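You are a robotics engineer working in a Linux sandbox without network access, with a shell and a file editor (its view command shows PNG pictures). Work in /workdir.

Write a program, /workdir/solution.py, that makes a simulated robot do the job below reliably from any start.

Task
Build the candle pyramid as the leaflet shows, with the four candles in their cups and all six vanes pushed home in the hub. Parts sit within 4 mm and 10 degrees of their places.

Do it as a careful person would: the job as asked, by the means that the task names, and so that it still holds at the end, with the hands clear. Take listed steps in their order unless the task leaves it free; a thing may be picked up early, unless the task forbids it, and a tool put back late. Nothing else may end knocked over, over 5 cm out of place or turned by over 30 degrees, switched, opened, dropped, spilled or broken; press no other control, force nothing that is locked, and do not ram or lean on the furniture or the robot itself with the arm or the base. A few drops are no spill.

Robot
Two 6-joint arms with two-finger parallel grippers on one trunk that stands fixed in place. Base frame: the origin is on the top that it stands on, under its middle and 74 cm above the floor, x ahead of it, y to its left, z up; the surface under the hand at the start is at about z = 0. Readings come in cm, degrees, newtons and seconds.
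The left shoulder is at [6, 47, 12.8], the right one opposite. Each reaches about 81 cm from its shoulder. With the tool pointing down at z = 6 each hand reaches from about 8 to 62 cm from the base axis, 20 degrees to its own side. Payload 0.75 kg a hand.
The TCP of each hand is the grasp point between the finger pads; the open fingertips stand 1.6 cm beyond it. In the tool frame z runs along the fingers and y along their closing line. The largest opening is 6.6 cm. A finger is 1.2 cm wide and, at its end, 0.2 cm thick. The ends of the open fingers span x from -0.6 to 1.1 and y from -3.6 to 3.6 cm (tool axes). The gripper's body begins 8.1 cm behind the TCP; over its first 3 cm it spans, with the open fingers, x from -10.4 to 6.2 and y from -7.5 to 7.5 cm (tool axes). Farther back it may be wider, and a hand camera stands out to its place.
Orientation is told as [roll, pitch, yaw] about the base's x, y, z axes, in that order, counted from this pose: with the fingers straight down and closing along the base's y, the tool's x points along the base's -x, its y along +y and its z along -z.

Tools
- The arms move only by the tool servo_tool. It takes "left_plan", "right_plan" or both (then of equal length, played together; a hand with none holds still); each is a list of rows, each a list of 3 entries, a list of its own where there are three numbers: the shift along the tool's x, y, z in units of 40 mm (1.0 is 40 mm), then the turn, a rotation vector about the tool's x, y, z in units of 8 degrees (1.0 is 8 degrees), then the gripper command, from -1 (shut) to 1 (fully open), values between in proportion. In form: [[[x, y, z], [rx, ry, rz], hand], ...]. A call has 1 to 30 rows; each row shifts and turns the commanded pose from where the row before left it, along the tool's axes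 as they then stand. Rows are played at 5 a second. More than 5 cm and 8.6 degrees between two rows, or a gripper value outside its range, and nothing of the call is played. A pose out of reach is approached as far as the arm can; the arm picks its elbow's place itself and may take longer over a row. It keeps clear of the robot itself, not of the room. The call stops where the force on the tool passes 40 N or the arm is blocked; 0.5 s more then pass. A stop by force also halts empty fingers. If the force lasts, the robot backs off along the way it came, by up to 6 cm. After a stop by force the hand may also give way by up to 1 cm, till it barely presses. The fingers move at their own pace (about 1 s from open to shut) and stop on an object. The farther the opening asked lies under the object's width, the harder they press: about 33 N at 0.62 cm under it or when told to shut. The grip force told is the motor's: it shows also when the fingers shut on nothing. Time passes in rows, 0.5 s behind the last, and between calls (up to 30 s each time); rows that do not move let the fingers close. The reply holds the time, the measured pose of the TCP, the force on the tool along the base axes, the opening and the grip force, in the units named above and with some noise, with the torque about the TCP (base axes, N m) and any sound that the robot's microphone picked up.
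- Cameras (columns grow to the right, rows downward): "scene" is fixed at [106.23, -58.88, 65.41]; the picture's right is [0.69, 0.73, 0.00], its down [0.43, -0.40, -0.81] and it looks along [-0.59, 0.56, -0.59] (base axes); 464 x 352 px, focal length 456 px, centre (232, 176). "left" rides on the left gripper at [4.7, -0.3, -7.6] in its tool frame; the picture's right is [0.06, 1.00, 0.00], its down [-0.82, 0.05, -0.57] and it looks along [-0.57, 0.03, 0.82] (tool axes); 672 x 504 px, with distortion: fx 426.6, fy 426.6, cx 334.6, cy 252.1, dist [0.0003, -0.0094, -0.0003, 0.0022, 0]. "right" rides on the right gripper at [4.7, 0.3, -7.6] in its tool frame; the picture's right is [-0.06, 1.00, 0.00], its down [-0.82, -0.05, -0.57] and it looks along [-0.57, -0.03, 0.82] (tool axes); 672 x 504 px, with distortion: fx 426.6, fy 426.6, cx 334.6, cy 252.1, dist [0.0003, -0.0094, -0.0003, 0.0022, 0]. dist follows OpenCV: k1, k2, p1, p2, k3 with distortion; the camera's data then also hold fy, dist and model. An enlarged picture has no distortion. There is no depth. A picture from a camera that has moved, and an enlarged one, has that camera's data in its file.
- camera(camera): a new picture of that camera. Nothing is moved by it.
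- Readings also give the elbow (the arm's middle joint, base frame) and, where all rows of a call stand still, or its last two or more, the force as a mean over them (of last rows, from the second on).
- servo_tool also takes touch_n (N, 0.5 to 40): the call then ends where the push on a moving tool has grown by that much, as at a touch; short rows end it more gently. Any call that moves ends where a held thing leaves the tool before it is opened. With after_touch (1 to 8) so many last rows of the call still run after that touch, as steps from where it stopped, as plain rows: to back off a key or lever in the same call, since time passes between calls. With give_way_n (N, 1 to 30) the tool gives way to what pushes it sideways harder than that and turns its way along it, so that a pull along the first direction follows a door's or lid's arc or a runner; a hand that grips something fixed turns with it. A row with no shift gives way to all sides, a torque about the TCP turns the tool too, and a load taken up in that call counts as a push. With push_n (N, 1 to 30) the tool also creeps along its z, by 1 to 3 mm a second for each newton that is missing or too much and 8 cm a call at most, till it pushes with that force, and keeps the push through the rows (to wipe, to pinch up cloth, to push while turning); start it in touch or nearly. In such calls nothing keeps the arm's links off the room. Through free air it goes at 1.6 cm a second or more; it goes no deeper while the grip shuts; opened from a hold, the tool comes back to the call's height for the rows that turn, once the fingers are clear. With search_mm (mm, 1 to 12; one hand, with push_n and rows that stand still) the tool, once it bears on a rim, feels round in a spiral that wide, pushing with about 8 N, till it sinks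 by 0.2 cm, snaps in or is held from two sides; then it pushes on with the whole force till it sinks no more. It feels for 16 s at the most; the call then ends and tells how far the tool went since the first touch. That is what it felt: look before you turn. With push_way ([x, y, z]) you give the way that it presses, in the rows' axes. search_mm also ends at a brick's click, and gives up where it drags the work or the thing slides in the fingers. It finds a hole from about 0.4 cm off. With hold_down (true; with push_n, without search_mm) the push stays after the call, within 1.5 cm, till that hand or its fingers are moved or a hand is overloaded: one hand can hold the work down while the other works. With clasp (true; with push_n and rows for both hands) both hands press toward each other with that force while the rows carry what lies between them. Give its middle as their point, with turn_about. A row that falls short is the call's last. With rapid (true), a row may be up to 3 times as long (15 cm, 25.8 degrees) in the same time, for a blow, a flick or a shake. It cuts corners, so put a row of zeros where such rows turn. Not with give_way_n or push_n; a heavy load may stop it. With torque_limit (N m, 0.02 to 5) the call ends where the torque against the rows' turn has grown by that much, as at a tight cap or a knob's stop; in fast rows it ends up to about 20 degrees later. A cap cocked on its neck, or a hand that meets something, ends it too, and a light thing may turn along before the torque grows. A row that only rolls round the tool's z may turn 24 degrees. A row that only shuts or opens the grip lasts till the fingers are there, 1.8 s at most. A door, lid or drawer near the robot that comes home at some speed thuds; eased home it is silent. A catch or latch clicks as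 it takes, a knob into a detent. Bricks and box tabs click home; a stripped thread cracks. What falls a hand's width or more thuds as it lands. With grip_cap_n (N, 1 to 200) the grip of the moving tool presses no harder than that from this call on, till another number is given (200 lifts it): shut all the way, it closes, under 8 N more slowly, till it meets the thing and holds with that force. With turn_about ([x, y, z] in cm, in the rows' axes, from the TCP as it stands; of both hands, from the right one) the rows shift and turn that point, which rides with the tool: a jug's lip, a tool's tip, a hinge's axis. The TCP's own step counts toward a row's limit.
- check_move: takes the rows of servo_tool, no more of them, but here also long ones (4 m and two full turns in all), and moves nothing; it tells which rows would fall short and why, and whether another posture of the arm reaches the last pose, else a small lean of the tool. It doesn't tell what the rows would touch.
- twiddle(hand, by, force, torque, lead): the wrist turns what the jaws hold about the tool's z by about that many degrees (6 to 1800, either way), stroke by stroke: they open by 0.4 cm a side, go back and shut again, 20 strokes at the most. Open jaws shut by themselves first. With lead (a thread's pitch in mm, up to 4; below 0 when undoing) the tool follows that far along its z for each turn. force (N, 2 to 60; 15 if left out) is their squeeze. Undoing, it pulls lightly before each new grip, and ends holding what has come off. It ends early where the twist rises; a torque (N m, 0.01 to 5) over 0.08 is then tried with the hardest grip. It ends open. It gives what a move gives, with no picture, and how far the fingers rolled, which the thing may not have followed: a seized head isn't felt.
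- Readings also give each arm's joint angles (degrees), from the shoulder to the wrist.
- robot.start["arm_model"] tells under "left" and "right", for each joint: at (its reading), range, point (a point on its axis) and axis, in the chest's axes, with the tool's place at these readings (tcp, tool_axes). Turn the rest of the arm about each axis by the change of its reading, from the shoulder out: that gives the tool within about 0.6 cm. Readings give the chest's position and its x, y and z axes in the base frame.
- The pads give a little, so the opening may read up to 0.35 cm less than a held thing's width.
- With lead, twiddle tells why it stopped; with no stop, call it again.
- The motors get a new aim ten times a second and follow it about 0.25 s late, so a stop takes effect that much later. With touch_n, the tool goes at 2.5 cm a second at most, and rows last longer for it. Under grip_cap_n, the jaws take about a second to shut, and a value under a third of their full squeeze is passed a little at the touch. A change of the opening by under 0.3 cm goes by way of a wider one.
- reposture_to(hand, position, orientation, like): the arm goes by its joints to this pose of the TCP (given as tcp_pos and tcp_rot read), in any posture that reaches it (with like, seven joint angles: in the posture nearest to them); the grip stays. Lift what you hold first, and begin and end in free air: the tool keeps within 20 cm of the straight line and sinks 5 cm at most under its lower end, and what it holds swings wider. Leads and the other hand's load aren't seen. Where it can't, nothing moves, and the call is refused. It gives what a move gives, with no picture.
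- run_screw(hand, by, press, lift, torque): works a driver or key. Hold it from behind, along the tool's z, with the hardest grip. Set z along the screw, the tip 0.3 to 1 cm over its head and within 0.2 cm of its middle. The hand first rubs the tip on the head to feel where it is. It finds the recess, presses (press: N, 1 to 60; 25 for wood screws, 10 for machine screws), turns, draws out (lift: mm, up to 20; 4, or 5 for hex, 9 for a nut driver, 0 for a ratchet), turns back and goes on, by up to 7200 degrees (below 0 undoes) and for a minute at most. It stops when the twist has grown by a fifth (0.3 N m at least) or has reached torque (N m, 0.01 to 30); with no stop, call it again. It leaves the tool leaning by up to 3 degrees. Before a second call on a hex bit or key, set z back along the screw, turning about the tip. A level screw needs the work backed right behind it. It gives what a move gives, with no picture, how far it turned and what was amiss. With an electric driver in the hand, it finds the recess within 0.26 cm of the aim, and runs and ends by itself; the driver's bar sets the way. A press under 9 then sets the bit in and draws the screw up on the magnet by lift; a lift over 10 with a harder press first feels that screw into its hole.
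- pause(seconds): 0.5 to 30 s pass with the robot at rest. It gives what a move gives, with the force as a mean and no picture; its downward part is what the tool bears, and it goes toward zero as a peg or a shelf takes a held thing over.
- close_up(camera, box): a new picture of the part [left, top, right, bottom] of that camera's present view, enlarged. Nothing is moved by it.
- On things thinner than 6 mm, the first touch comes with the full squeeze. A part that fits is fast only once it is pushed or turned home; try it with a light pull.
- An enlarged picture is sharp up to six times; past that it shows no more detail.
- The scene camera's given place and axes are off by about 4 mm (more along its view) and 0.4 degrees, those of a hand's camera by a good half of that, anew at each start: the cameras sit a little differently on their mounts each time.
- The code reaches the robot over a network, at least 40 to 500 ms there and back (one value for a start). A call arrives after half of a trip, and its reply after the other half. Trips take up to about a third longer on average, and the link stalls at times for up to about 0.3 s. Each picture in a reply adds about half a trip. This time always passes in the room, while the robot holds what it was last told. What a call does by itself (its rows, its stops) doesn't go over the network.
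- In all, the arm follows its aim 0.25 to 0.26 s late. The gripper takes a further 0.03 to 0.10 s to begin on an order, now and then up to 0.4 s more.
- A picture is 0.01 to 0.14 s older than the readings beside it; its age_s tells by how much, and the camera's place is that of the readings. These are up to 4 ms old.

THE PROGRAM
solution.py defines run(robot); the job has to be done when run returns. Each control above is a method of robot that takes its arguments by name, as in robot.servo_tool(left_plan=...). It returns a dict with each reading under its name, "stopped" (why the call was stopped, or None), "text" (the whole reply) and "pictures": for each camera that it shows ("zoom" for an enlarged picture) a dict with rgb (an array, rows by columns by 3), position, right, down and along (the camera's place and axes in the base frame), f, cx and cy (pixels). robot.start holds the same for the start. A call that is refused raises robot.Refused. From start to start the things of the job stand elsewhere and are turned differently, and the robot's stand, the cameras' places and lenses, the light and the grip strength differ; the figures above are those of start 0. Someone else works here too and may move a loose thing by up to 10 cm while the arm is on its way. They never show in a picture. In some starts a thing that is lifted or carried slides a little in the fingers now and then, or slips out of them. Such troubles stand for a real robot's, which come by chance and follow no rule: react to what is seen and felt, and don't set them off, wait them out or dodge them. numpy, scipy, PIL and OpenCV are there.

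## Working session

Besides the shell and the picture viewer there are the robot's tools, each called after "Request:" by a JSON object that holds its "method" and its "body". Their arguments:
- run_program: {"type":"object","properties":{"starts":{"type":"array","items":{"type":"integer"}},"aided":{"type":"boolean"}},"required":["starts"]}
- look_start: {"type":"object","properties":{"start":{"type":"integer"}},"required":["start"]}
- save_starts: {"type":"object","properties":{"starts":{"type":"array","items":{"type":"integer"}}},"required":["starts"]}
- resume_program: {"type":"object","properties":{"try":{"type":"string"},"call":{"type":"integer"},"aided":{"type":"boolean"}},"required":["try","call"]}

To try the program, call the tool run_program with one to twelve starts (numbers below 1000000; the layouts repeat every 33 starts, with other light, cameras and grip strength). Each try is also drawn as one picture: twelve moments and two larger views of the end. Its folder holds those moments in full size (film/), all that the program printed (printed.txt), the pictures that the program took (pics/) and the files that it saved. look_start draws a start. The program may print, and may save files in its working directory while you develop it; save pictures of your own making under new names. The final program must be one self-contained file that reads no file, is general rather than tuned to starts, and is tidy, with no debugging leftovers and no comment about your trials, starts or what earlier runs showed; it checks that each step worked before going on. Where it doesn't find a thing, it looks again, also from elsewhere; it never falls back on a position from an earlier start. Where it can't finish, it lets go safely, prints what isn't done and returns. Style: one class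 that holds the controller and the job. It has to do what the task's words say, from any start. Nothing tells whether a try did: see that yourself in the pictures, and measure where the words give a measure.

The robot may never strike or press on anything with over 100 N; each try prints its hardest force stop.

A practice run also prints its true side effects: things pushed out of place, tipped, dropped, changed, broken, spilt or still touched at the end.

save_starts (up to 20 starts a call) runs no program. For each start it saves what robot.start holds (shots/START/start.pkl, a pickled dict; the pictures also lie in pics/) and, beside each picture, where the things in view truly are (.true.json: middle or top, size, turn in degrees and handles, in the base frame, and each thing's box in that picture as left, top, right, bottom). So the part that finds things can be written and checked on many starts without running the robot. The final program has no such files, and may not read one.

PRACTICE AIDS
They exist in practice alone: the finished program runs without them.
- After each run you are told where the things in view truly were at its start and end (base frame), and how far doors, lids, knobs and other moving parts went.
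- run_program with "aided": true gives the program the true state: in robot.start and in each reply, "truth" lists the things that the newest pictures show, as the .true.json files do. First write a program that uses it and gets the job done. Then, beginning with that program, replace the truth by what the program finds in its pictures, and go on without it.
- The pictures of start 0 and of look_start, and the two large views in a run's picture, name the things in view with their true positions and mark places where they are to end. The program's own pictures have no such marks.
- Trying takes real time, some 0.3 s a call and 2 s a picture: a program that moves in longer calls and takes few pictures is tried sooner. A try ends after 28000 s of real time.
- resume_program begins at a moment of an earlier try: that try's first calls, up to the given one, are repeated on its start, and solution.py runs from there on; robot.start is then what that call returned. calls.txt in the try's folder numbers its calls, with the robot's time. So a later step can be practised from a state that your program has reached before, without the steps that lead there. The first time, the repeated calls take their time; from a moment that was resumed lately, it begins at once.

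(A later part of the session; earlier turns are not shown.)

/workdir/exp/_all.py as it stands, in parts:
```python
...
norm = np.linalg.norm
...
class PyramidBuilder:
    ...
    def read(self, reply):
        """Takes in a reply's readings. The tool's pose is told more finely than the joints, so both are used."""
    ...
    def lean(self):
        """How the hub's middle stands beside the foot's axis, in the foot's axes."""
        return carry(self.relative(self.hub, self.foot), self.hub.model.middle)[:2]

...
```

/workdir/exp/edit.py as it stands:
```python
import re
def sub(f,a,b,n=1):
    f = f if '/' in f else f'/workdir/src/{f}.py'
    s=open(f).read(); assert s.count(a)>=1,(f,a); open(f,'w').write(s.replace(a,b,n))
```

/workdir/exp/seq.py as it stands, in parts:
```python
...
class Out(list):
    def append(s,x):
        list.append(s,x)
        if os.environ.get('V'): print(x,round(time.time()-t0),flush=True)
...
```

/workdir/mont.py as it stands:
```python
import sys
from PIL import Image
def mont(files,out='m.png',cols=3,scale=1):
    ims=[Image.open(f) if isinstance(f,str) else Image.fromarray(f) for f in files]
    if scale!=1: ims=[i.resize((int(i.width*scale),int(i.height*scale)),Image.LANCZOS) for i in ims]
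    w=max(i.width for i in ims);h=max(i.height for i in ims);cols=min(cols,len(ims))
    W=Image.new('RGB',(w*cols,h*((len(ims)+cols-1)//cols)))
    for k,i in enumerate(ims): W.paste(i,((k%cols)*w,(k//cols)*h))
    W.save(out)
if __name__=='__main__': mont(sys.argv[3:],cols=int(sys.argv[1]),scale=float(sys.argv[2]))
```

Request:
{"method": "run_program", "body": {"starts": [66,69,73,76,85,87,127,119,67,68,74,162], "aided": true}}

```text
start 66: the program crashed; ended at 1128 s after 728 calls; force stops 0; side effects: none; picture: runs/034_start66/film.png
truly, at the start (base frame, cm): pyramid foot middle [48.0, -2.0, 2.9], turned 90.0 degrees; tree turntable middle [62.0, -19.8, 3.8], turned 80.0 degrees; turned post middle [53.2, -33.5, 2.2], turned 29.0 degrees; turned post middle [58.2, -33.4, 2.2], turned 29.0 degrees; pyramid yoke middle [64.5, 5.7, 2.0], turned 121.0 degrees; brass shaft middle [47.2, -29.0, 2.6], turned -180.0 degrees; small beeswax candle middle [40.3, -38.1, 4.3], turned 90.0 degrees; small beeswax candle middle [40.2, -33.3, 4.3], turned 90.0 degrees; small beeswax candle middle [40.2, -28.5, 4.3], turned 90.0 degrees; small beeswax candle middle [40.2, -23.7, 4.3], turned 90.0 degrees; vane hub middle [40.6, -16.6, 4.4], turned 90.0 degrees; pyramid vane middle [44.1, 11.5, 2.1], turned 90.0 degrees; pyramid vane middle [44.1, 17.7, 2.1], turned 90.0 degrees; pyramid vane middle [44.0, 23.9, 2.1], turned 90.0 degrees; pyramid vane middle [44.0, 30.1, 2.1], turned 90.0 degrees; pyramid vane middle [58.1, 17.8, 2.1], turned 90.0 degrees
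truly, at the end (base frame, cm): pyramid foot middle [48.0, -2.0, 2.9], turned 90.0 degrees; tree turntable middle [48.0, -2.0, 5.4], turned 91.0 degrees; turned post middle [48.0, 4.2, 10.0], turned 90.0 degrees; turned post middle [48.1, -8.2, 10.0], turned 91.0 degrees; pyramid yoke middle [48.1, -2.0, 16.1], turned 90.0 degrees; brass shaft middle [48.1, -1.9, 11.5], turned -12.0 degrees; small beeswax candle middle [43.3, -6.7, 5.9], turned -103.0 degrees; small beeswax candle middle [52.6, 2.7, 5.9], turned -102.0 degrees; small beeswax candle middle [52.7, -6.6, 5.9], turned 56.0 degrees; small beeswax candle middle [43.4, 2.7, 5.9], turned -153.0 degrees; vane hub middle [48.2, -1.9, 20.6], turned -53.0 degrees; pyramid vane middle [45.8, -7.4, 21.3], turned 157.0 degrees; pyramid vane middle [54.2, -1.2, 21.1], turned -84.0 degrees; pyramid vane middle [50.7, 3.6, 21.2], turned -24.0 degrees; pyramid vane middle [42.3, -2.5, 21.4], turned 98.0 degrees; pyramid vane middle [51.8, -6.8, 21.2], turned -144.0 degrees
Traceback (most recent call last):
  File "solution.py", line 2688, in run
    b.finish()
    ~~~~~~~~^^
  File "solution.py", line 2561, in finish
    undone += ['setting the frame upright'] * (bool(self.hub.seat) and norm(self.lean()) > .5)
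              ~~~~~~~~~~~~~~~~~~~~~~~~~~~~~~^~~~~~~~~~~~~~~~~~~~~~~~~~~~~~~~~~~~~~~~~~~~~~~~~~
TypeError: can't multiply sequence by non-int of type 'numpy.bool'

start 69: the program crashed; ended at 1589 s after 815 calls; force stops 0; side effects: none; picture: runs/034_start69/film.png
truly, at the start (base frame, cm): pyramid foot middle [48.1, -6.3, 2.9], turned 10.0 degrees; tree turntable middle [64.9, -29.3, 3.8], turned -116.0 degrees; turned post middle [52.5, -36.8, 2.2], turned 75.0 degrees; turned post middle [57.5, -36.9, 2.2], turned 75.0 degrees; pyramid yoke middle [66.1, 0.4, 2.0], turned -118.0 degrees; brass shaft middle [46.6, -32.2, 2.6], turned 179.0 degrees; small beeswax candle middle [39.4, -41.2, 4.3], turned 89.0 degrees; small beeswax candle middle [39.5, -36.4, 4.3], turned 89.0 degrees; small beeswax candle middle [39.6, -31.6, 4.3], turned 89.0 degrees; small beeswax candle middle [39.6, -26.8, 4.3], turned 89.0 degrees; vane hub middle [33.0, -31.6, 3.0], turned 94.0 degrees; pyramid vane middle [44.3, 8.3, 2.1], turned 89.0 degrees; pyramid vane middle [44.4, 14.5, 2.1], turned 89.0 degrees; pyramid vane middle [44.4, 20.7, 2.1], turned 89.0 degrees; pyramid vane middle [44.5, 26.9, 2.1], turned 89.0 degrees; pyramid vane middle [58.4, 14.3, 2.1], turned 89.0 degrees
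truly, at the end (base frame, cm): pyramid foot middle [48.1, -6.3, 2.9], turned 10.0 degrees; tree turntable middle [48.1, -6.3, 5.4], turned -169.0 degrees; turned post middle [54.3, -5.3, 10.0], turned 100.0 degrees; turned post middle [42.0, -7.3, 10.0], turned 99.0 degrees; pyramid yoke middle [48.2, -6.3, 16.1], turned -170.0 degrees; brass shaft middle [48.2, -6.3, 11.5], turned 40.0 degrees; small beeswax candle middle [51.9, -0.9, 5.9], turned -160.0 degrees; small beeswax candle middle [44.3, -11.6, 5.9], turned -27.0 degrees; small beeswax candle middle [42.8, -2.4, 5.9], turned 163.0 degrees; small beeswax candle middle [53.5, -10.1, 5.9], turned 159.0 degrees; vane hub middle [48.4, -6.4, 20.6], turned 166.0 degrees; pyramid vane middle [46.8, -0.5, 21.3], turned 16.0 degrees; pyramid vane middle [54.3, -7.9, 21.1], turned -105.0 degrees; pyramid vane middle [44.1, -10.6, 21.3], turned 136.0 degrees; pyramid vane middle [42.5, -4.8, 21.4], turned 76.0 degrees; pyramid vane middle [52.6, -2.1, 21.2], turned -45.0 degrees
Traceback (most recent call last):
  File "solution.py", line 2688, in run
    b.finish()
    ~~~~~~~~^^
  File "solution.py", line 2561, in finish
    undone += ['setting the frame upright'] * (bool(self.hub.seat) and norm(self.lean()) > .5)
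              ~~~~~~~~~~~~~~~~~~~~~~~~~~~~~~^~~~~~~~~~~~~~~~~~~~~~~~~~~~~~~~~~~~~~~~~~~~~~~~~~
TypeError: can't multiply sequence by non-int of type 'numpy.bool'

start 73: the program crashed; ended at 1056 s after 722 calls; force stops 0; side effects: none; picture: runs/034_start73/film.png
truly, at the start (base frame, cm): pyramid foot middle [47.7, 1.7, 2.9], turned 90.0 degrees; tree turntable middle [63.9, -16.7, 3.8], turned -167.0 degrees; turned post middle [52.6, -29.9, 2.2], turned 40.0 degrees; turned post middle [57.6, -29.9, 2.2], turned 40.0 degrees; pyramid yoke middle [64.2, -2.7, 2.0], turned 133.0 degrees; brass shaft middle [46.7, -25.3, 2.6], turned 180.0 degrees; small beeswax candle middle [39.6, -34.3, 4.3], turned 90.0 degrees; small beeswax candle middle [39.6, -29.5, 4.3], turned 90.0 degrees; small beeswax candle middle [39.6, -24.7, 4.3], turned 90.0 degrees; small beeswax candle middle [39.7, -19.9, 4.3], turned 90.0 degrees; vane hub middle [43.8, -11.5, 4.4], turned 86.0 degrees; pyramid vane middle [44.0, 15.2, 2.1], turned 90.0 degrees; pyramid vane middle [44.0, 21.4, 2.1], turned 90.0 degrees; pyramid vane middle [44.0, 27.6, 2.1], turned 90.0 degrees; pyramid vane middle [44.0, 33.8, 2.1], turned 90.0 degrees; pyramid vane middle [58.0, 21.3, 2.1], turned 90.0 degrees
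truly, at the end (base frame, cm): pyramid foot middle [47.7, 1.7, 2.9], turned 90.0 degrees; tree turntable middle [47.7, 1.6, 5.4], turned -90.0 degrees; turned post middle [47.8, 7.9, 10.0], turned 89.0 degrees; turned post middle [47.7, -4.5, 10.0], turned 90.0 degrees; pyramid yoke middle [47.8, 1.7, 16.1], turned 90.0 degrees; brass shaft middle [47.8, 1.7, 11.5], turned 30.0 degrees; small beeswax candle middle [43.1, -3.0, 5.9], turned -136.0 degrees; small beeswax candle middle [52.4, -3.0, 5.9], turned -96.0 degrees; small beeswax candle middle [43.1, 6.4, 5.9], turned -158.0 degrees; small beeswax candle middle [52.5, 6.3, 5.9], turned 86.0 degrees; vane hub middle [48.0, 1.8, 20.6], turned 149.0 degrees; pyramid vane middle [47.8, -4.2, 21.3], turned 179.0 degrees; pyramid vane middle [53.3, 4.7, 21.1], turned -62.0 degrees; pyramid vane middle [48.2, 7.8, 21.2], turned -2.0 degrees; pyramid vane middle [42.9, 5.0, 21.3], turned 59.0 degrees; pyramid vane middle [42.7, -1.1, 21.4], turned 121.0 degrees
Traceback (most recent call last):
  File "solution.py", line 2688, in run
    b.finish()
    ~~~~~~~~^^
  File "solution.py", line 2561, in finish
    undone += ['setting the frame upright'] * (bool(self.hub.seat) and norm(self.lean()) > .5)
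              ~~~~~~~~~~~~~~~~~~~~~~~~~~~~~~^~~~~~~~~~~~~~~~~~~~~~~~~~~~~~~~~~~~~~~~~~~~~~~~~~
TypeError: can't multiply sequence by non-int of type 'numpy.bool'

start 76: the program crashed; ended at 1474 s after 772 calls; force stops 0; side effects: none; picture: runs/034_start76/film.png
truly, at the start (base frame, cm): pyramid foot middle [49.2, 5.9, 2.9], turned 89.0 degrees; tree turntable middle [55.4, -11.5, 3.8], turned 141.0 degrees; turned post middle [53.6, -25.7, 2.2], turned 22.0 degrees; turned post middle [58.6, -25.8, 2.2], turned 22.0 degrees; pyramid yoke middle [65.9, 5.7, 2.0], turned 47.0 degrees; brass shaft middle [47.7, -21.1, 2.6], turned 179.0 degrees; small beeswax candle middle [40.5, -30.0, 4.3], turned 89.0 degrees; small beeswax candle middle [40.6, -25.2, 4.3], turned 89.0 degrees; small beeswax candle middle [40.7, -20.4, 4.3], turned 89.0 degrees; small beeswax candle middle [40.7, -15.6, 4.3], turned 89.0 degrees; vane hub middle [41.4, -8.5, 4.4], turned 89.0 degrees; pyramid vane middle [45.6, 19.5, 2.1], turned 89.0 degrees; pyramid vane middle [45.7, 25.7, 2.1], turned 89.0 degrees; pyramid vane middle [45.8, 31.9, 2.1], turned 89.0 degrees; pyramid vane middle [46.0, 38.1, 2.1], turned 89.0 degrees; pyramid vane middle [59.7, 25.4, 2.1], turned 89.0 degrees
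truly, at the end (base frame, cm): pyramid foot middle [49.2, 5.9, 2.9], turned 89.0 degrees; tree turntable middle [49.2, 5.9, 5.4], turned -93.0 degrees; turned post middle [49.3, 12.1, 10.0], turned 87.0 degrees; turned post middle [49.1, -0.3, 10.0], turned -3.0 degrees; pyramid yoke middle [49.2, 5.8, 16.1], turned 89.0 degrees; brass shaft middle [49.2, 5.9, 11.5], turned 29.0 degrees; small beeswax candle middle [53.9, 10.5, 5.9], turned 102.0 degrees; small beeswax candle middle [53.8, 1.2, 5.9], turned 67.0 degrees; small beeswax candle middle [44.4, 1.4, 5.9], turned 119.0 degrees; small beeswax candle middle [44.6, 10.7, 5.9], turned 165.0 degrees; vane hub middle [49.3, 5.9, 20.6], turned -160.0 degrees; pyramid vane middle [48.3, -0.1, 21.3], turned 173.0 degrees; pyramid vane middle [50.4, 11.8, 21.3], turned -10.0 degrees; pyramid vane middle [43.6, 3.8, 21.3], turned 110.0 degrees; pyramid vane middle [44.6, 9.7, 21.4], turned 52.0 degrees; pyramid vane middle [54.9, 7.9, 21.2], turned -70.0 degrees
Traceback (most recent call last):
  File "solution.py", line 2688, in run
    b.finish()
    ~~~~~~~~^^
  File "solution.py", line 2561, in finish
    undone += ['setting the frame upright'] * (bool(self.hub.seat) and norm(self.lean()) > .5)
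              ~~~~~~~~~~~~~~~~~~~~~~~~~~~~~~^~~~~~~~~~~~~~~~~~~~~~~~~~~~~~~~~~~~~~~~~~~~~~~~~~
TypeError: can't multiply sequence by non-int of type 'numpy.bool'

start 85: the program ran to its end; ended at 1083 s after 496 calls; force stops 0; side effects: pyr yoke on the floor; picture: runs/034_start85/film.png
truly, at the start (base frame, cm): pyramid foot middle [53.7, -7.6, 2.9], turned 148.0 degrees; tree turntable middle [67.3, -33.7, 3.8], turned 53.0 degrees; turned post middle [54.0, -36.5, 2.2], turned 151.0 degrees; turned post middle [59.0, -36.5, 2.2], turned 151.0 degrees; pyramid yoke middle [68.4, -4.7, 2.0], turned 91.0 degrees; brass shaft middle [48.0, -32.0, 2.6], turned 180.0 degrees; small beeswax candle middle [41.0, -41.0, 4.3], turned 90.0 degrees; small beeswax candle middle [41.0, -36.2, 4.3], turned 90.0 degrees; small beeswax candle middle [41.0, -31.4, 4.3], turned 90.0 degrees; small beeswax candle middle [41.0, -26.6, 4.3], turned 90.0 degrees; vane hub middle [32.1, -31.5, 3.0], turned 20.0 degrees; pyramid vane middle [45.2, 8.5, 2.1], turned 90.0 degrees; pyramid vane middle [45.2, 14.7, 2.1], turned 90.0 degrees; pyramid vane middle [45.2, 20.9, 2.1], turned 90.0 degrees; pyramid vane middle [45.2, 27.1, 2.1], turned 90.0 degrees; pyramid vane middle [59.2, 14.7, 2.1], turned 90.0 degrees
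truly, at the end (base frame, cm): pyramid foot middle [53.5, -7.7, 2.9], turned 146.0 degrees; tree turntable middle [53.6, -7.7, 5.4], turned -34.0 degrees; turned post middle [58.7, -11.2, 10.0], turned 55.0 degrees; turned post middle [48.4, -4.2, 10.0], turned 56.0 degrees; pyramid yoke middle [85.0, -8.7, -72.8], turned -159.0 degrees; brass shaft middle [48.0, -32.0, 2.6], turned 180.0 degrees; small beeswax candle middle [41.0, -41.0, 4.3], turned 90.0 degrees; small beeswax candle middle [41.0, -36.2, 4.3], turned 90.0 degrees; small beeswax candle middle [41.0, -31.4, 4.3], turned 90.0 degrees; small beeswax candle middle [41.0, -26.6, 4.3], turned 90.0 degrees; vane hub middle [32.1, -31.5, 3.0], turned 20.0 degrees; pyramid vane middle [45.2, 8.5, 2.1], turned 90.0 degrees; pyramid vane middle [45.2, 14.7, 2.1], turned 90.0 degrees; pyramid vane middle [45.2, 20.9, 2.1], turned 90.0 degrees; pyramid vane middle [45.2, 27.1, 2.1], turned 90.0 degrees; pyramid vane middle [59.2, 14.7, 2.1], turned 90.0 degrees
Not done: yoke, shaft, candle, candle, candle, candle, hub, vane, vane, vane, vane, vane, vane. Last trouble: the yoke is not where it was.

start 87: the program crashed; ended at 1160 s after 748 calls; force stops 0; side effects: none; picture: runs/034_start87/film.png
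truly, at the start (base frame, cm): pyramid foot middle [48.3, 4.4, 2.9], turned 90.0 degrees; tree turntable middle [64.0, -5.2, 3.8], turned 17.0 degrees; turned post middle [53.6, -27.1, 2.2], turned 27.0 degrees; turned post middle [58.6, -27.0, 2.2], turned 27.0 degrees; pyramid yoke middle [62.6, 11.5, 2.0], turned 65.0 degrees; brass shaft middle [47.6, -22.6, 2.6], turned -180.0 degrees; small beeswax candle middle [40.6, -31.7, 4.3], turned 90.0 degrees; small beeswax candle middle [40.6, -26.9, 4.3], turned 90.0 degrees; small beeswax candle middle [40.5, -22.1, 4.3], turned 90.0 degrees; small beeswax candle middle [40.5, -17.3, 4.3], turned 90.0 degrees; vane hub middle [41.0, -10.2, 4.4], turned 90.0 degrees; pyramid vane middle [44.4, 17.9, 2.1], turned 90.0 degrees; pyramid vane middle [44.4, 24.1, 2.1], turned 90.0 degrees; pyramid vane middle [44.3, 30.3, 2.1], turned 90.0 degrees; pyramid vane middle [44.3, 36.5, 2.1], turned 90.0 degrees; pyramid vane middle [58.4, 24.2, 2.1], turned 90.0 degrees
truly, at the end (base frame, cm): pyramid foot middle [48.3, 4.4, 2.9], turned 90.0 degrees; tree turntable middle [48.4, 4.4, 5.4], turned 89.0 degrees; turned post middle [48.4, -1.8, 10.0], turned 91.0 degrees; turned post middle [48.3, 10.6, 10.0], turned 90.0 degrees; pyramid yoke middle [48.3, 4.4, 16.1], turned 91.0 degrees; brass shaft middle [48.4, 4.4, 11.5], turned 109.0 degrees; small beeswax candle middle [53.1, -0.2, 5.9], turned 71.0 degrees; small beeswax candle middle [43.7, -0.3, 5.9], turned 58.0 degrees; small beeswax candle middle [53.0, 9.1, 5.9], turned 85.0 degrees; small beeswax candle middle [43.7, 9.1, 5.9], turned -5.0 degrees; vane hub middle [48.4, 4.3, 20.6], turned -37.0 degrees; pyramid vane middle [42.9, 2.0, 21.3], turned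 114.0 degrees; pyramid vane middle [54.0, 6.6, 21.2], turned -67.0 degrees; pyramid vane middle [49.3, 10.3, 21.3], turned -7.0 degrees; pyramid vane middle [43.6, 7.9, 21.4], turned 55.0 degrees; pyramid vane middle [53.2, 0.7, 21.2], turned -125.0 degrees
Traceback (most recent call last):
  File "solution.py", line 2688, in run
    b.finish()
    ~~~~~~~~^^
  File "solution.py", line 2561, in finish
    undone += ['setting the frame upright'] * (bool(self.hub.seat) and norm(self.lean()) > .5)
              ~~~~~~~~~~~~~~~~~~~~~~~~~~~~~~^~~~~~~~~~~~~~~~~~~~~~~~~~~~~~~~~~~~~~~~~~~~~~~~~~
TypeError: can't multiply sequence by non-int of type 'numpy.bool'

start 127: the program ran to its end; ended at 1175 s after 521 calls; force stops 0; side effects: none; picture: runs/034_start127/film.png
truly, at the start (base frame, cm): pyramid foot middle [52.6, -6.4, 2.9], turned -110.0 degrees; tree turntable middle [72.7, -21.7, 3.8], turned 168.0 degrees; turned post middle [58.7, -32.1, 2.2], turned 57.0 degrees; turned post middle [63.7, -32.1, 2.2], turned 57.0 degrees; pyramid yoke middle [67.2, 12.2, 2.0], turned 177.0 degrees; brass shaft middle [52.7, -27.7, 2.6], turned -179.0 degrees; small beeswax candle middle [45.8, -36.7, 4.3], turned 91.0 degrees; small beeswax candle middle [45.7, -31.9, 4.3], turned 91.0 degrees; small beeswax candle middle [45.7, -27.1, 4.3], turned 91.0 degrees; small beeswax candle middle [45.6, -22.3, 4.3], turned 91.0 degrees; vane hub middle [38.1, -39.6, 3.0], turned 88.0 degrees; pyramid vane middle [49.5, 12.8, 2.1], turned 91.0 degrees; pyramid vane middle [49.4, 19.0, 2.1], turned 91.0 degrees; pyramid vane middle [49.3, 25.2, 2.1], turned 91.0 degrees; pyramid vane middle [49.3, 31.4, 2.1], turned 91.0 degrees; pyramid vane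 middle [63.4, 19.1, 2.1], turned 91.0 degrees
truly, at the end (base frame, cm): pyramid foot middle [52.2, -6.1, 2.9], turned -118.0 degrees; tree turntable middle [52.3, -6.1, 5.4], turned -118.0 degrees; turned post middle [55.2, -0.7, 10.0], turned 62.0 degrees; turned post middle [49.3, -11.6, 10.0], turned 62.0 degrees; pyramid yoke middle [63.6, -1.5, 2.0], turned 121.0 degrees; brass shaft middle [52.7, -27.7, 2.6], turned -179.0 degrees; small beeswax candle middle [45.8, -36.7, 4.3], turned 91.0 degrees; small beeswax candle middle [45.7, -31.9, 4.3], turned 91.0 degrees; small beeswax candle middle [45.7, -27.1, 4.3], turned 91.0 degrees; small beeswax candle middle [45.6, -22.3, 4.3], turned 91.0 degrees; vane hub middle [38.1, -39.6, 3.0], turned 88.0 degrees; pyramid vane middle [49.5, 12.8, 2.1], turned 91.0 degrees; pyramid vane middle [49.4, 19.0, 2.1], turned 91.0 degrees; pyramid vane middle [49.3, 25.2, 2.1], turned 91.0 degrees; pyramid vane middle [49.3, 31.4, 2.1], turned 91.0 degrees; pyramid vane middle [63.4, 19.1, 2.1], turned 91.0 degrees
Not done: yoke, shaft, candle, candle, candle, candle, hub, vane, vane, vane, vane, vane, vane. Last trouble: the post is not where it was.

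start 119: the program crashed; ended at 1313 s after 760 calls; force stops 0; side effects: none; picture: runs/034_start119/film.png
truly, at the start (base frame, cm): pyramid foot middle [49.2, -8.4, 2.9], turned 76.0 degrees; tree turntable middle [66.6, -20.7, 3.8], turned 108.0 degrees; turned post middle [57.9, -34.1, 2.2], turned 22.0 degrees; turned post middle [62.9, -34.2, 2.2], turned 22.0 degrees; pyramid yoke middle [67.2, -2.8, 2.0], turned 89.0 degrees; brass shaft middle [52.1, -29.4, 2.6], turned 179.0 degrees; small beeswax candle middle [44.8, -38.3, 4.3], turned 89.0 degrees; small beeswax candle middle [44.9, -33.5, 4.3], turned 89.0 degrees; small beeswax candle middle [45.1, -28.7, 4.3], turned 89.0 degrees; small beeswax candle middle [45.2, -23.9, 4.3], turned 89.0 degrees; vane hub middle [38.3, -32.8, 3.0], turned -106.0 degrees; pyramid vane middle [50.3, 11.1, 2.1], turned 89.0 degrees; pyramid vane middle [50.4, 17.3, 2.1], turned 89.0 degrees; pyramid vane middle [50.6, 23.5, 2.1], turned 89.0 degrees; pyramid vane middle [50.7, 29.7, 2.1], turned 89.0 degrees; pyramid vane middle [64.4, 17.0, 2.1], turned 89.0 degrees
truly, at the end (base frame, cm): pyramid foot middle [49.2, -8.3, 2.9], turned 84.0 degrees; tree turntable middle [49.2, -8.3, 5.4], turned 82.0 degrees; turned post middle [49.9, -2.2, 10.0], turned 82.0 degrees; turned post middle [48.6, -14.5, 10.0], turned 83.0 degrees; pyramid yoke middle [49.3, -8.4, 16.1], turned 84.0 degrees; brass shaft middle [49.3, -8.3, 11.5], turned 46.0 degrees; small beeswax candle middle [44.1, -12.4, 5.9], turned 47.0 degrees; small beeswax candle middle [53.4, -13.4, 5.9], turned -77.0 degrees; small beeswax candle middle [45.1, -3.1, 5.9], turned 47.0 degrees; small beeswax candle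 middle [54.3, -4.2, 5.9], turned 58.0 degrees; vane hub middle [49.4, -8.4, 20.6], turned 155.0 degrees; pyramid vane middle [49.0, -2.4, 21.3], turned 5.0 degrees; pyramid vane middle [54.9, -11.2, 21.1], turned -117.0 degrees; pyramid vane middle [44.4, -11.8, 21.3], turned 125.0 degrees; pyramid vane middle [44.0, -5.9, 21.4], turned 67.0 degrees; pyramid vane middle [54.4, -5.1, 21.2], turned -56.0 degrees
Traceback (most recent call last):
  File "solution.py", line 2688, in run
    b.finish()
    ~~~~~~~~^^
  File "solution.py", line 2561, in finish
    undone += ['setting the frame upright'] * (bool(self.hub.seat) and norm(self.lean()) > .5)
              ~~~~~~~~~~~~~~~~~~~~~~~~~~~~~~^~~~~~~~~~~~~~~~~~~~~~~~~~~~~~~~~~~~~~~~~~~~~~~~~~
TypeError: can't multiply sequence by non-int of type 'numpy.bool'

start 67: the program crashed; ended at 1252 s after 732 calls; force stops 0; side effects: none; picture: runs/034_start67/film.png
truly, at the start (base frame, cm): pyramid foot middle [51.7, 5.3, 2.9], turned 6.0 degrees; tree turntable middle [59.1, -11.5, 3.8], turned 90.0 degrees; turned post middle [53.6, -27.0, 2.2], turned 78.0 degrees; turned post middle [58.6, -27.0, 2.2], turned 78.0 degrees; pyramid yoke middle [70.5, -15.4, 1.2], turned -88.0 degrees; brass shaft middle [47.6, -22.5, 2.6], turned 180.0 degrees; small beeswax candle middle [40.6, -31.4, 4.3], turned 90.0 degrees; small beeswax candle middle [40.6, -26.6, 4.3], turned 90.0 degrees; small beeswax candle middle [40.6, -21.8, 4.3], turned 90.0 degrees; small beeswax candle middle [40.6, -17.0, 4.3], turned 90.0 degrees; vane hub middle [31.7, -28.3, 3.0], turned -61.0 degrees; pyramid vane middle [45.0, 18.1, 2.1], turned 90.0 degrees; pyramid vane middle [45.0, 24.3, 2.1], turned 90.0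 degrees; pyramid vane middle [45.0, 30.5, 2.1], turned 90.0 degrees; pyramid vane middle [45.0, 36.7, 2.1], turned 90.0 degrees; pyramid vane middle [59.0, 24.2, 2.1], turned 90.0 degrees
truly, at the end (base frame, cm): pyramid foot middle [51.7, 5.4, 2.9], turned 6.0 degrees; tree turntable middle [51.7, 5.4, 5.4], turned 54.0 degrees; turned post middle [57.9, 6.0, 10.0], turned 75.0 degrees; turned post middle [45.6, 4.8, 10.0], turned 94.0 degrees; pyramid yoke middle [51.8, 5.4, 16.1], turned -175.0 degrees; brass shaft middle [51.7, 5.4, 11.5], turned 67.0 degrees; small beeswax candle middle [46.7, 9.5, 5.9], turned 117.0 degrees; small beeswax candle middle [47.5, 0.3, 5.9], turned 18.0 degrees; small beeswax candle middle [56.9, 1.2, 5.9], turned -129.0 degrees; small beeswax candle middle [55.9, 10.4, 5.9], turned 79.0 degrees; vane hub middle [51.8, 5.4, 20.6], turned -7.0 degrees; pyramid vane middle [57.8, 4.6, 21.2], turned -98.0 degrees; pyramid vane middle [55.5, 10.2, 21.2], turned -38.0 degrees; pyramid vane middle [49.6, 11.0, 21.2], turned 22.0 degrees; pyramid vane middle [48.2, 0.7, 21.3], turned 145.0 degrees; pyramid vane middle [54.1, -0.2, 21.3], turned -157.0 degrees
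Traceback (most recent call last):
  File "solution.py", line 2688, in run
    b.finish()
    ~~~~~~~~^^
  File "solution.py", line 2561, in finish
    undone += ['setting the frame upright'] * (bool(self.hub.seat) and norm(self.lean()) > .5)
              ~~~~~~~~~~~~~~~~~~~~~~~~~~~~~~^~~~~~~~~~~~~~~~~~~~~~~~~~~~~~~~~~~~~~~~~~~~~~~~~~
TypeError: can't multiply sequence by non-int of type 'numpy.bool'

start 68: the program crashed; ended at 1060 s after 758 calls; force stops 0; side effects: none; picture: runs/034_start68/film.png
truly, at the start (base frame, cm): pyramid foot middle [50.5, 7.4, 2.9], turned 175.0 degrees; tree turntable middle [66.0, -12.1, 3.8], turned 108.0 degrees; turned post middle [59.0, -25.5, 2.2], turned 16.0 degrees; turned post middle [64.0, -25.4, 2.2], turned 16.0 degrees; pyramid yoke middle [67.3, 6.1, 2.0], turned 90.0 degrees; brass shaft middle [53.0, -21.0, 2.6], turned -180.0 degrees; small beeswax candle middle [46.0, -30.0, 4.3], turned 90.0 degrees; small beeswax candle middle [46.0, -25.2, 4.3], turned 90.0 degrees; small beeswax candle middle [46.0, -20.4, 4.3], turned 90.0 degrees; small beeswax candle middle [45.9, -15.6, 4.3], turned 90.0 degrees; vane hub middle [37.5, -29.3, 2.4], turned -81.0 degrees; pyramid vane middle [50.0, 19.5, 2.1], turned 90.0 degrees; pyramid vane middle [50.0, 25.7, 2.1], turned 90.0 degrees; pyramid vane middle [49.9, 31.9, 2.1], turned 90.0 degrees; pyramid vane middle [49.9, 38.1, 2.1], turned 90.0 degrees; pyramid vane middle [64.0, 25.8, 2.1], turned 90.0 degrees
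truly, at the end (base frame, cm): pyramid foot middle [50.5, 7.4, 2.9], turned 176.0 degrees; tree turntable middle [50.6, 7.5, 5.4], turned 177.0 degrees; turned post middle [56.8, 7.1, 10.0], turned 76.0 degrees; turned post middle [44.4, 8.1, 10.0], turned 84.0 degrees; pyramid yoke middle [50.7, 7.8, 16.1], turned 175.0 degrees; brass shaft middle [50.6, 7.7, 11.5], turned 104.0 degrees; small beeswax candle middle [45.5, 3.2, 5.9], turned 128.0 degrees; small beeswax candle middle [55.6, 11.6, 5.9], turned 17.0 degrees; small beeswax candle middle [46.3, 12.4, 5.9], turned -26.0 degrees; small beeswax candle middle [54.8, 2.4, 5.9], turned 14.0 degrees; vane hub middle [50.6, 8.1, 20.6], turned 43.0 degrees; pyramid vane middle [50.0, 19.5, 2.1], turned 90.0 degrees; pyramid vane middle [50.0, 25.7, 2.1], turned 90.0 degrees; pyramid vane middle [44.9, 10.0, 21.1], turned 72.0 degrees; pyramid vane middle [46.2, 4.1, 21.5], turned 136.0 degrees; pyramid vane middle [49.3, 14.0, 20.8], turned 11.0 degrees
Traceback (most recent call last):
  File "solution.py", line 2688, in run
    b.finish()
    ~~~~~~~~^^
  File "solution.py", line 2561, in finish
    undone += ['setting the frame upright'] * (bool(self.hub.seat) and norm(self.lean()) > .5)
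              ~~~~~~~~~~~~~~~~~~~~~~~~~~~~~~^~~~~~~~~~~~~~~~~~~~~~~~~~~~~~~~~~~~~~~~~~~~~~~~~~
TypeError: can't multiply sequence by non-int of type 'numpy.bool'

start 74: the program crashed; ended at 1218 s after 757 calls; force stops 0; side effects: none; picture: runs/034_start74/film.png
truly, at the start (base frame, cm): pyramid foot middle [44.1, -7.7, 2.9], turned 90.0 degrees; tree turntable middle [58.8, -17.7, 3.8], turned 89.0 degrees; turned post middle [53.0, -33.1, 2.2], turned 24.0 degrees; turned post middle [58.0, -33.2, 2.2], turned 24.0 degrees; pyramid yoke middle [65.8, -3.9, 2.0], turned 79.0 degrees; brass shaft middle [47.1, -28.5, 2.6], turned 179.0 degrees; small beeswax candle middle [39.9, -37.4, 4.3], turned 89.0 degrees; small beeswax candle middle [40.0, -32.6, 4.3], turned 89.0 degrees; small beeswax candle middle [40.1, -27.8, 4.3], turned 89.0 degrees; small beeswax candle middle [40.2, -23.0, 4.3], turned 89.0 degrees; vane hub middle [70.1, -27.1, 2.9], turned 98.0 degrees; pyramid vane middle [45.1, 12.0, 2.1], turned 89.0 degrees; pyramid vane middle [45.2, 18.2, 2.1], turned 89.0 degrees; pyramid vane middle [45.3, 24.4, 2.1], turned 89.0 degrees; pyramid vane middle [45.4, 30.6, 2.1], turned 89.0 degrees; pyramid vane middle [59.2, 18.0, 2.1], turned 89.0 degrees
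truly, at the end (base frame, cm): pyramid foot middle [44.1, -7.7, 2.9], turned 90.0 degrees; tree turntable middle [44.1, -7.7, 5.4], turned 89.0 degrees; turned post middle [44.1, -1.6, 10.0], turned 89.0 degrees; turned post middle [44.2, -14.0, 10.0], turned 89.0 degrees; pyramid yoke middle [44.2, -7.8, 16.1], turned 90.0 degrees; brass shaft middle [44.2, -7.8, 11.5], turned 43.0 degrees; small beeswax candle middle [39.5, -12.4, 5.9], turned -119.0 degrees; small beeswax candle middle [48.8, -12.3, 5.9], turned -64.0 degrees; small beeswax candle middle [48.7, -3.0, 5.9], turned 126.0 degrees; small beeswax candle middle [39.4, -3.0, 5.9], turned 71.0 degrees; vane hub middle [44.3, -7.9, 20.6], turned 144.0 degrees; pyramid vane middle [45.1, -1.9, 21.3], turned -6.0 degrees; pyramid vane middle [49.2, -11.6, 21.1], turned -127.0 degrees; pyramid vane middle [44.0, -13.9, 21.4], turned -180.0 degrees; pyramid vane middle [38.8, -10.2, 21.3], turned 114.0 degrees; pyramid vane middle [49.9, -5.5, 21.2], turned -67.0 degrees
Traceback (most recent call last):
  File "solution.py", line 2688, in run
    b.finish()
    ~~~~~~~~^^
  File "solution.py", line 2561, in finish
    undone += ['setting the frame upright'] * (bool(self.hub.seat) and norm(self.lean()) > .5)
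              ~~~~~~~~~~~~~~~~~~~~~~~~~~~~~~^~~~~~~~~~~~~~~~~~~~~~~~~~~~~~~~~~~~~~~~~~~~~~~~~~
TypeError: can't multiply sequence by non-int of type 'numpy.bool'

start 162: the program crashed; ended at 1148 s after 770 calls; force stops 0; side effects: none; picture: runs/034_start162/film.png
truly, at the start (base frame, cm): pyramid foot middle [48.4, 5.1, 2.9], turned 90.0 degrees; tree turntable middle [62.4, -10.8, 3.8], turned -164.0 degrees; turned post middle [53.3, -26.4, 2.2], turned 39.0 degrees; turned post middle [58.3, -26.4, 2.2], turned 39.0 degrees; pyramid yoke middle [69.1, 7.6, 1.5], turned 95.0 degrees; brass shaft middle [47.4, -21.9, 2.6], turned 180.0 degrees; small beeswax candle middle [40.3, -30.9, 4.3], turned 90.0 degrees; small beeswax candle middle [40.3, -26.1, 4.3], turned 90.0 degrees; small beeswax candle middle [40.3, -21.3, 4.3], turned 90.0 degrees; small beeswax candle middle [40.3, -16.5, 4.3], turned 90.0 degrees; vane hub middle [31.8, -30.4, 3.0], turned -101.0 degrees; pyramid vane middle [44.7, 18.6, 2.1], turned 90.0 degrees; pyramid vane middle [44.7, 24.8, 2.1], turned 90.0 degrees; pyramid vane middle [44.7, 31.0, 2.1], turned 90.0 degrees; pyramid vane middle [44.8, 37.2, 2.1], turned 90.0 degrees; pyramid vane middle [58.7, 24.8, 2.1], turned 90.0 degrees
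truly, at the end (base frame, cm): pyramid foot middle [48.4, 5.1, 2.9], turned 90.0 degrees; tree turntable middle [48.5, 5.1, 5.4], turned -93.0 degrees; turned post middle [48.5, 11.3, 10.0], turned 89.0 degrees; turned post middle [48.4, -1.1, 10.0], turned 89.0 degrees; pyramid yoke middle [48.5, 5.0, 16.1], turned -90.0 degrees; brass shaft middle [48.5, 5.0, 11.5], turned 62.0 degrees; small beeswax candle middle [43.8, 0.5, 5.9], turned -55.0 degrees; small beeswax candle middle [53.1, 0.4, 5.9], turned -111.0 degrees; small beeswax candle middle [53.1, 9.7, 5.9], turned 82.0 degrees; small beeswax candle middle [43.8, 9.8, 5.9], turned -9.0 degrees; vane hub middle [48.6, 4.9, 20.6], turned 16.0 degrees; pyramid vane middle [47.4, -1.0, 21.3], turned 172.0 degrees; pyramid vane middle [50.2, 10.7, 21.3], turned -14.0 degrees; pyramid vane middle [42.8, 3.3, 21.3], turned 106.0 degrees; pyramid vane middle [44.3, 9.0, 21.4], turned 49.0 degrees; pyramid vane middle [52.9, 0.7, 21.2], turned -133.0 degrees
Traceback (most recent call last):
  File "solution.py", line 2688, in run
    b.finish()
    ~~~~~~~~^^
  File "solution.py", line 2561, in finish
    undone += ['setting the frame upright'] * (bool(self.hub.seat) and norm(self.lean()) > .5)
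              ~~~~~~~~~~~~~~~~~~~~~~~~~~~~~~^~~~~~~~~~~~~~~~~~~~~~~~~~~~~~~~~~~~~~~~~~~~~~~~~~
TypeError: can't multiply sequence by non-int of type 'numpy.bool'
```

```bash
cd /workdir; python3 - <<'E'
exec(open('/workdir/exp/edit.py').read())
sub('j_job',"""        undone += ['setting the frame upright'] * (bool(self.hub.seat) and norm(self.lean()) > .5)
""","""        if self.hub.seat and norm(self.lean()) > .5:
            undone.append('setting the frame upright')
""")
E
grep -n "\] \* (\|\] \* int" src/*.py | cut -c1-170; for s in 66 69 73 76 85 87 127 119 67 68 74 162; do echo "== $s: $(grep -c TROUBLE runs/034_start$s/log.txt) $(grep -c leant runs/034_start$s/log.txt)"; grep "TROUBLE\|leant\|CRASH" runs/034_start$s/log.txt | cut -c1-150; done
```

```text
src/a_geom.py:202:                  dots=(q[:, 0] * (1 - a) + q[:, 1] * a) * (1 - b * b) + (q[:, 3] * (1 - a) + q[:, 2] * a) * b * b,
src/a_geom.py:229:    halves = np.einsum('nji,nj->ni', np.abs(frames[:, :3, :3]), sizes[:, :3] + sizes[:, 3:] * (1, 1, 0))
src/a_parts.py:213:        feet = [middle + (1.2, 1.2, 0), middle - (1.2, 1.2, 0)] + [carry(T, lowest)] * int(abs(R[2]).max() < .99)
src/a_parts.py:264:    return grips.gaps[grip] + grips.widths[grip] * (1 / np.cos(skew) - 1) + finger * np.tan(skew)
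src/b_view.py:84:    points = ends[k, 0] * part + ends[k, 1] * (1 - part)
src/d_state.py:139:            rates = weights[:, None] * (twists(inverse(frames[-1])) @ joint_twists(frames))
src/h_find.py:98:                doubtful += [body] * (self.track(view, self.scene, body) is False or body.failures >= 1)
src/i_hand.py:144:        doubt = look(arm.camera, self.scene, *[helper.camera] * (not first))
== 66: 0 0
== 69: 2 0
[28 87s] TROUBLE the yoke is not where it was
[61 152s] TROUBLE the yoke is not where it was
== 73: 0 0
== 76: 1 0
[31 81s] TROUBLE the fingers did not get a good hold of the yoke
== 85: 8 0
[183 331s] TROUBLE the yoke is not to be found
[229 448s] TROUBLE the yoke is not to be found
[275 560s] TROUBLE the yoke is not to be found
[321 681s] TROUBLE the yoke is not to be found
[367 790s] TROUBLE the yoke is not to be found
[413 900s] TROUBLE the yoke is not to be found
[459 1015s] TROUBLE the yoke is not to be found
[494 1075s] TROUBLE the yoke is not where it was
== 87: 1 0
[584 878s] TROUBLE the vane does not go in
== 127: 1 0
[122 319s] TROUBLE the post is not where it was
== 119: 0 0
== 67: 0 0
== 68: 6 0
[680 943s] TROUBLE no hand can bring the vane to its seat
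[694 967s] TROUBLE no hand can bring the vane to its seat
[711 991s] TROUBLE no hand can bring the vane to its seat
[727 1015s] TROUBLE no hand can bring the vane to its seat
[742 1032s] TROUBLE no hand can bring the vane to its seat
[757 1050s] TROUBLE no hand can bring the vane to its seat
== 74: 1 0
[582 958s] TROUBLE the vane is not where it was
== 162: 1 0
[29 65s] TROUBLE the fingers did not get a good hold of the yoke
```

```bash
cd /workdir; awk -F'[][ ]' '$2<185' runs/034_start85/log.txt | grep -v "home_in\|doubt\|STEP" | cut -c1-210 | head -70
```

```text
[0 0s] start
[16 14s] shaft adopt False 0.72
[16 14s] candle adopt False 0.84
[16 14s] candle adopt False 0.83
[16 14s] candle adopt False 0.81
[16 14s] candle adopt False 0.78
[16 14s] hub adopt True 0.73
[17 14s] group (0.76, np.float64(1.4))
[17 14s]   look left f427 hand+.92/z2.0/s1.0 yoke+.92/z1.7/s.7 vane+.88/z1.6/s.9 vane+.92/z1.2/s.3 vane+.96/z1.1/s.9 vane+.89/z.7/s.8 vane+.96/z.5/s.8
[19 38s] group (0.81, np.float64(0.5))
[19 38s]   look left f427 hand+.97/z1.3/s1.0 foot+.92/z.8/s.7 turn+.89/z.5/s.5 post+.88/z.7/s.6 post?.50/z.7/s.1 yoke+.93/z2.2/s.9 shaf?.55/z.3/s.1 cand?.95/z1.0/s.1 cand?.93/z.2/s.0 cand+.82/z.6/s.8 cand+.78/z
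[20 38s] group (0.84, np.float64(0.8))
[20 38s]   look right f427 hand+.93/z1.4/s1.0 foot+.95/z.4/s.4 turn+.90/z.7/s.6 post+.95/z.7/s.7 post+.94/z.8/s.9 yoke+.89/z1.4/s.9 shaf+.58>.83/z3.1/s.9 cand+.80/z.7/s.8 cand+.80/z.2/s.6 cand+.77/z.7/s.6 cand+
[22 44s] group (0.9, np.float64(0.3))
[22 44s]   look right f427 hand+.96/z.8/s1.0 foot+.94/z.5/s.7 turn+.93/z.5/s.5 yoke+.90/z1.6/s.9 vane+.95/z1.0/s.6 vane+.92/z.7/s.3 vane+.90/z1.1/s.9 vane+.85/z.8/s.8
[22 44s] TRUTH foot d[-0.15 -0.01 -0.01] | turntable d[-0.17 -0.02  0.03] | post d[-0.16 -0.02 -0.  ] | post d[-0.18 -0.   -0.01] | yoke d[-0.18 -0.    0.03] | shaft d[-0.08  0.05 -0.05] | candle d[-0.17  0.02 
[22 44s] prepare yoke None ('right', np.float64(7.5), 'left', np.float64(2.1))
[24 61s]   look right f427 yoke+.74/z.7/s.7
[25 61s]   look scene f2254 yoke+.84/z1.2/s.9
[25 61s] moved [-0.01 -0.06  0.02] [ 0.37 -0.07  0.17]
[29 69s] gripped yoke 2.51 2.4 30.4 -33
[31 70s]   look right f427 yoke-.34/z3.8/s.8
[32 70s]   look scene f1993 yoke+.53>>.90/z5.9/s.9
[34 74s]   look left f1034 yoke+.83/z2.9/s.8
[36 78s]   look right f427 yoke+.72/z2.1/s.8
[37 78s]   look scene f1965 yoke+.93/z2.6/s.8
[42 84s] TEXT servo_tool None heard: thud
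[44 86s]   look right f427 yoke-.24/z3.5/s.9
[45 86s]   look scene f2035 yoke-.13/z.9/s.9
[46 86s]   look scene f2035 yoke-.13/z1.0/s.9
[48 92s]   look right f664 yoke-.20/z3.1/s.9
[49 92s]   look left f1057 yoke-.22/z1.2/s.9
[49 92s] LOST yoke [71.57 -5.91  2.67]
[66 116s]   look left f427 foot+.90/z3.6/s.6 vane+.95/z1.6/s.8 vane+.95/z1.5/s.8
[68 127s]   look right f427 foot+.94/z4.5/s.7 post+.96/z2.8/s1.0 vane+.97/z1.6/s.4
[70 131s]   look left f427 vane+.94/z.9/s.7 vane+.91/z.5/s.9 vane+.94/z.9/s.7 vane+.95/z.8/s.8 vane+.93/z1.4/s.8 vane+.95/z.8/s.8
[72 134s]   look right f427 turn+.95/z.9/s.5 post+.89/z1.0/s.7 post+.95/z.8/s.9 shaf+.90/z1.2/s.9 cand+.67/z.6/s1.0 cand+.83/z.3/s1.0 cand?.97/z.1/s1.0
[74 138s]   look left f427 foot+.87/z3.0/s.7 vane+.94/z1.8/s.8 vane+.94/z1.5/s.7
[76 158s]   look right f427 foot+.93/z3.7/s.7 turn+.92/z2.4/s.5 post+.96/z.6/s1.0
[78 171s]   look left f427 vane+.96/z1.9/s.9 vane+1.00/z1.7/s1.0
[80 178s]   look right f427 foot+.87/z2.1/s.3 shaf?.99/z1.1/s1.0 cand+.83/z2.0/s1.0
[82 182s]   look left f427 vane+.97/z1.1/s.9 vane+.90/z.4/s.4 vane+.97/z1.0/s.9 vane+.93/z.7/s.6 vane+.91/z.8/s.7
[84 192s]   look right f427 turn+.90/z1.5/s.5 post+.93/z1.2/s.5 post+.89/z1.1/s.8
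[84 192s] prepare hub 1.0 None
[84 192s] plan turntable right 1.41 direct
[86 211s]   look right f427 turn+.97/z.7/s.5
[87 211s]   look scene f2334 turn+.88/z.9/s.5
[87 211s] moved [ 0.02  0.01 -0.02] [ 0.24 -0.19  0.51]
[90 216s] gripped turntable 1.68 1.78 32.2 0
[92 218s]   look right f427 turn+.85/z.3/s.4
[95 227s]   look right f427 foot?.95/z1.4/s.2 turn+.84/z.3/s.4
[96 227s]   look scene f2333 foot+.89/z1.4/s.5 turn+.86/z1.2/s.4
[98 231s]   look left f1004 foot+.86/z.6/s.5 turn+.88/z1.3/s.4
[98 231s] TRUTH foot [53.5, -7.7, 2.9] t0 d[-0.15 -0.05 -0.01] | turntable [53.7, -7.5, 7.6] t1 d[-0.23  0.09  0.04] | 
[103 236s] peck turntable 1 [0.5  0.05] [1.7, 1.4, 2.0]
[104 236s]   look right f427 foot?.97/z1.1/s.3 turn+.87/z.1/s.4
[105 236s]   look scene f2336 foot+.88/z.3/s.5 turn+.86/z1.5/s.4
[106 236s]   look left f1020 foot+.83/z1.6/s.5 turn+.89/z2.2/s.3
[106 236s] TRUTH foot [53.5, -7.7, 2.9] t0 d[-0.15 -0.04 -0.01] | turntable [53.6, -7.8, 5.8] t0 d[-0.22  0.04  0.03] | 
[106 236s] seen [0.44 0.04]
[108 238s]   look right f427 foot?.94/z.6/s.3 turn+.85/z.3/s.4
[109 238s]   look scene f2333 foot+.87/z.2/s.5 turn+.89/z.9/s.4
[110 238s]   look left f1024 foot+.83/z1.2/s.5 turn+.86/z1.2/s.3
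[110 238s] TRUTH foot [53.5, -7.7, 2.9] t0 d[-0.16 -0.04 -0.01] | turntable [53.6, -7.7, 5.4] t0 d[-0.18 -0.04  0.03] | 
[110 238s] in [0.04 0.09] [1.6, 1.0, 3.7]
[113 242s]   look scene f2333 turn+.89/z.3/s.5
[114 242s]   look left f1024 turn+.90/z.7/s.5
[115 242s]   look right f427 turn+.91/z.7/s.5
[115 242s] TRUTH turntable [53.6, -7.7, 5.4] t0 d[-0.18 -0.04  0.01] | 
[115 242s] MISFIT tu0.2
```

View /workdir/runs/034_start85/film.png

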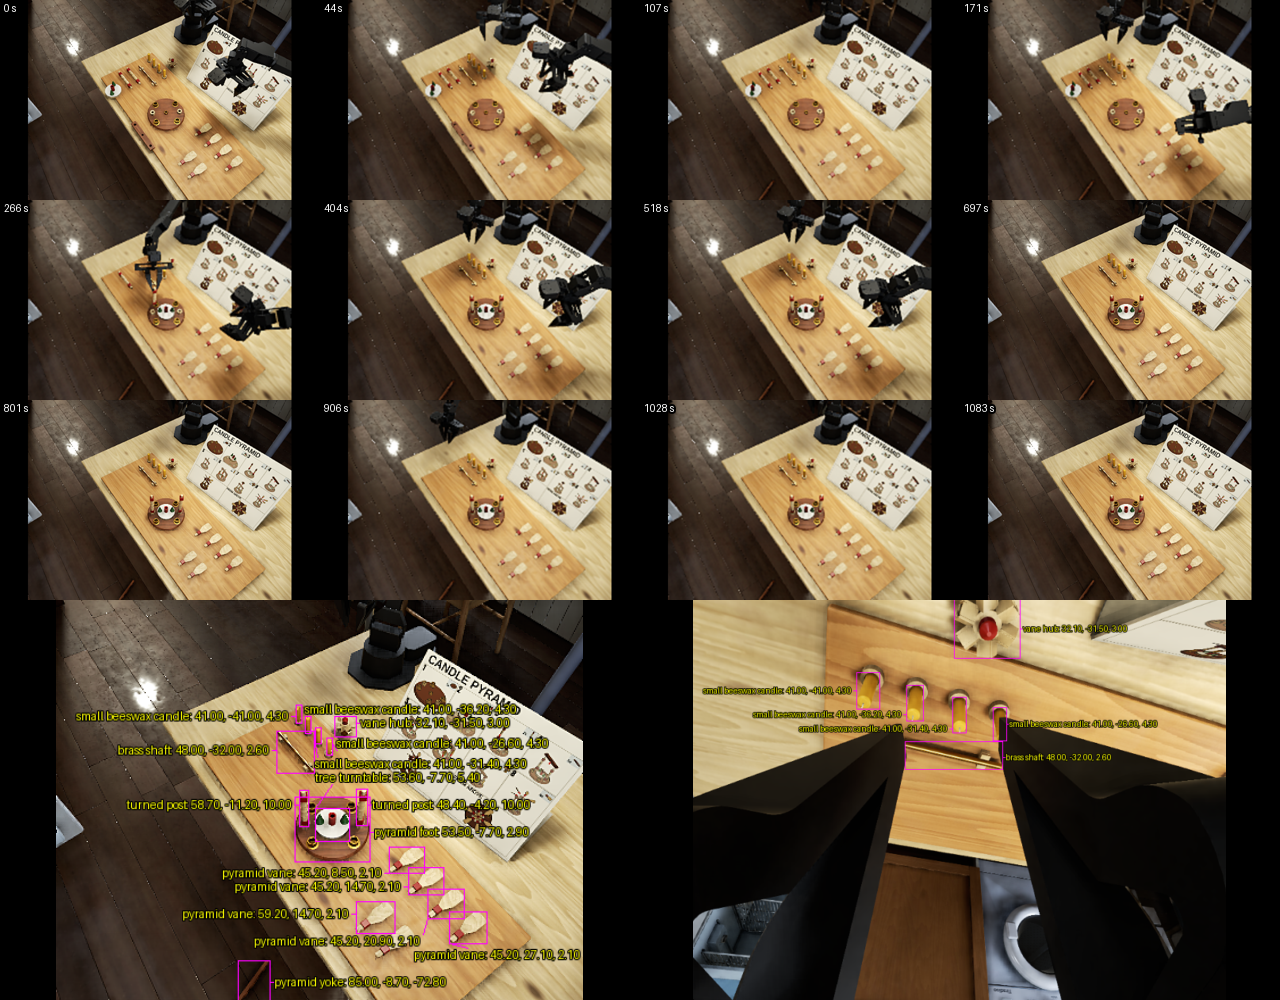

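```bash
cd /workdir; ls runs/034_start85/ov | head -16; python3 mont.py 3 0.62 runs/034_start85/ov/00{24,25,31,32,34,36,37,44,45}*; sed -n 24,46p runs/034_start85/calls.txt | cut -c1-160; grep -n "^\[\(2[6-9]\|3[0-9]\|4[0-3]\) " runs/034_start85/log.txt | cut -c1-200
```

```text
0017_left.jpg
0019_left.jpg
0020_right.jpg
0022_right.jpg
0024_right.jpg
0025_scene.jpg
0031_right.jpg
0032_scene.jpg
0034_left.jpg
0036_right.jpg
0037_scene.jpg
0044_right.jpg
0045_scene.jpg
0046_scene.jpg
0048_right.jpg
0049_left.jpg
24 61.0 s camera
25 61.5 s close_up
26 63.0 s servo_tool
27 65.2 s servo_tool
28 67.8 s servo_tool
29 69.1 s servo_tool
30 70.5 s servo_tool
31 70.6 s camera
32 71.0 s close_up
33 73.6 s servo_tool
34 73.7 s close_up
35 77.8 s servo_tool
36 77.9 s camera
37 78.3 s close_up
38 80.2 s servo_tool
39 81.0 s servo_tool
40 81.9 s servo_tool
41 83.3 s servo_tool
42 84.5 s servo_tool
43 86.3 s servo_tool
44 86.4 s camera
45 86.8 s close_up
46 87.2 s close_up
23:[26 63s]   home_in [-0.07 -0.12 -0.22]
24:[27 65s]   home_in [-0.05 -0.01  0.05]
25:[29 69s] gripped yoke 2.51 2.4 30.4 -33
26:[31 70s]   look right f427 yoke-.34/z3.8/s.8
27:[32 70s]   look scene f1993 yoke+.53>>.90/z5.9/s.9
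28:[34 74s]   look left f1034 yoke+.83/z2.9/s.8
29:[36 78s]   look right f427 yoke+.72/z2.1/s.8
30:[37 78s]   look scene f1965 yoke+.93/z2.6/s.8
31:[38 80s]   home_in [ 0.25 -0.05  0.29]
32:[40 82s]   home_in [ 0.07 -0.06  0.24]
33:[42 84s] TEXT servo_tool None heard: thud
```

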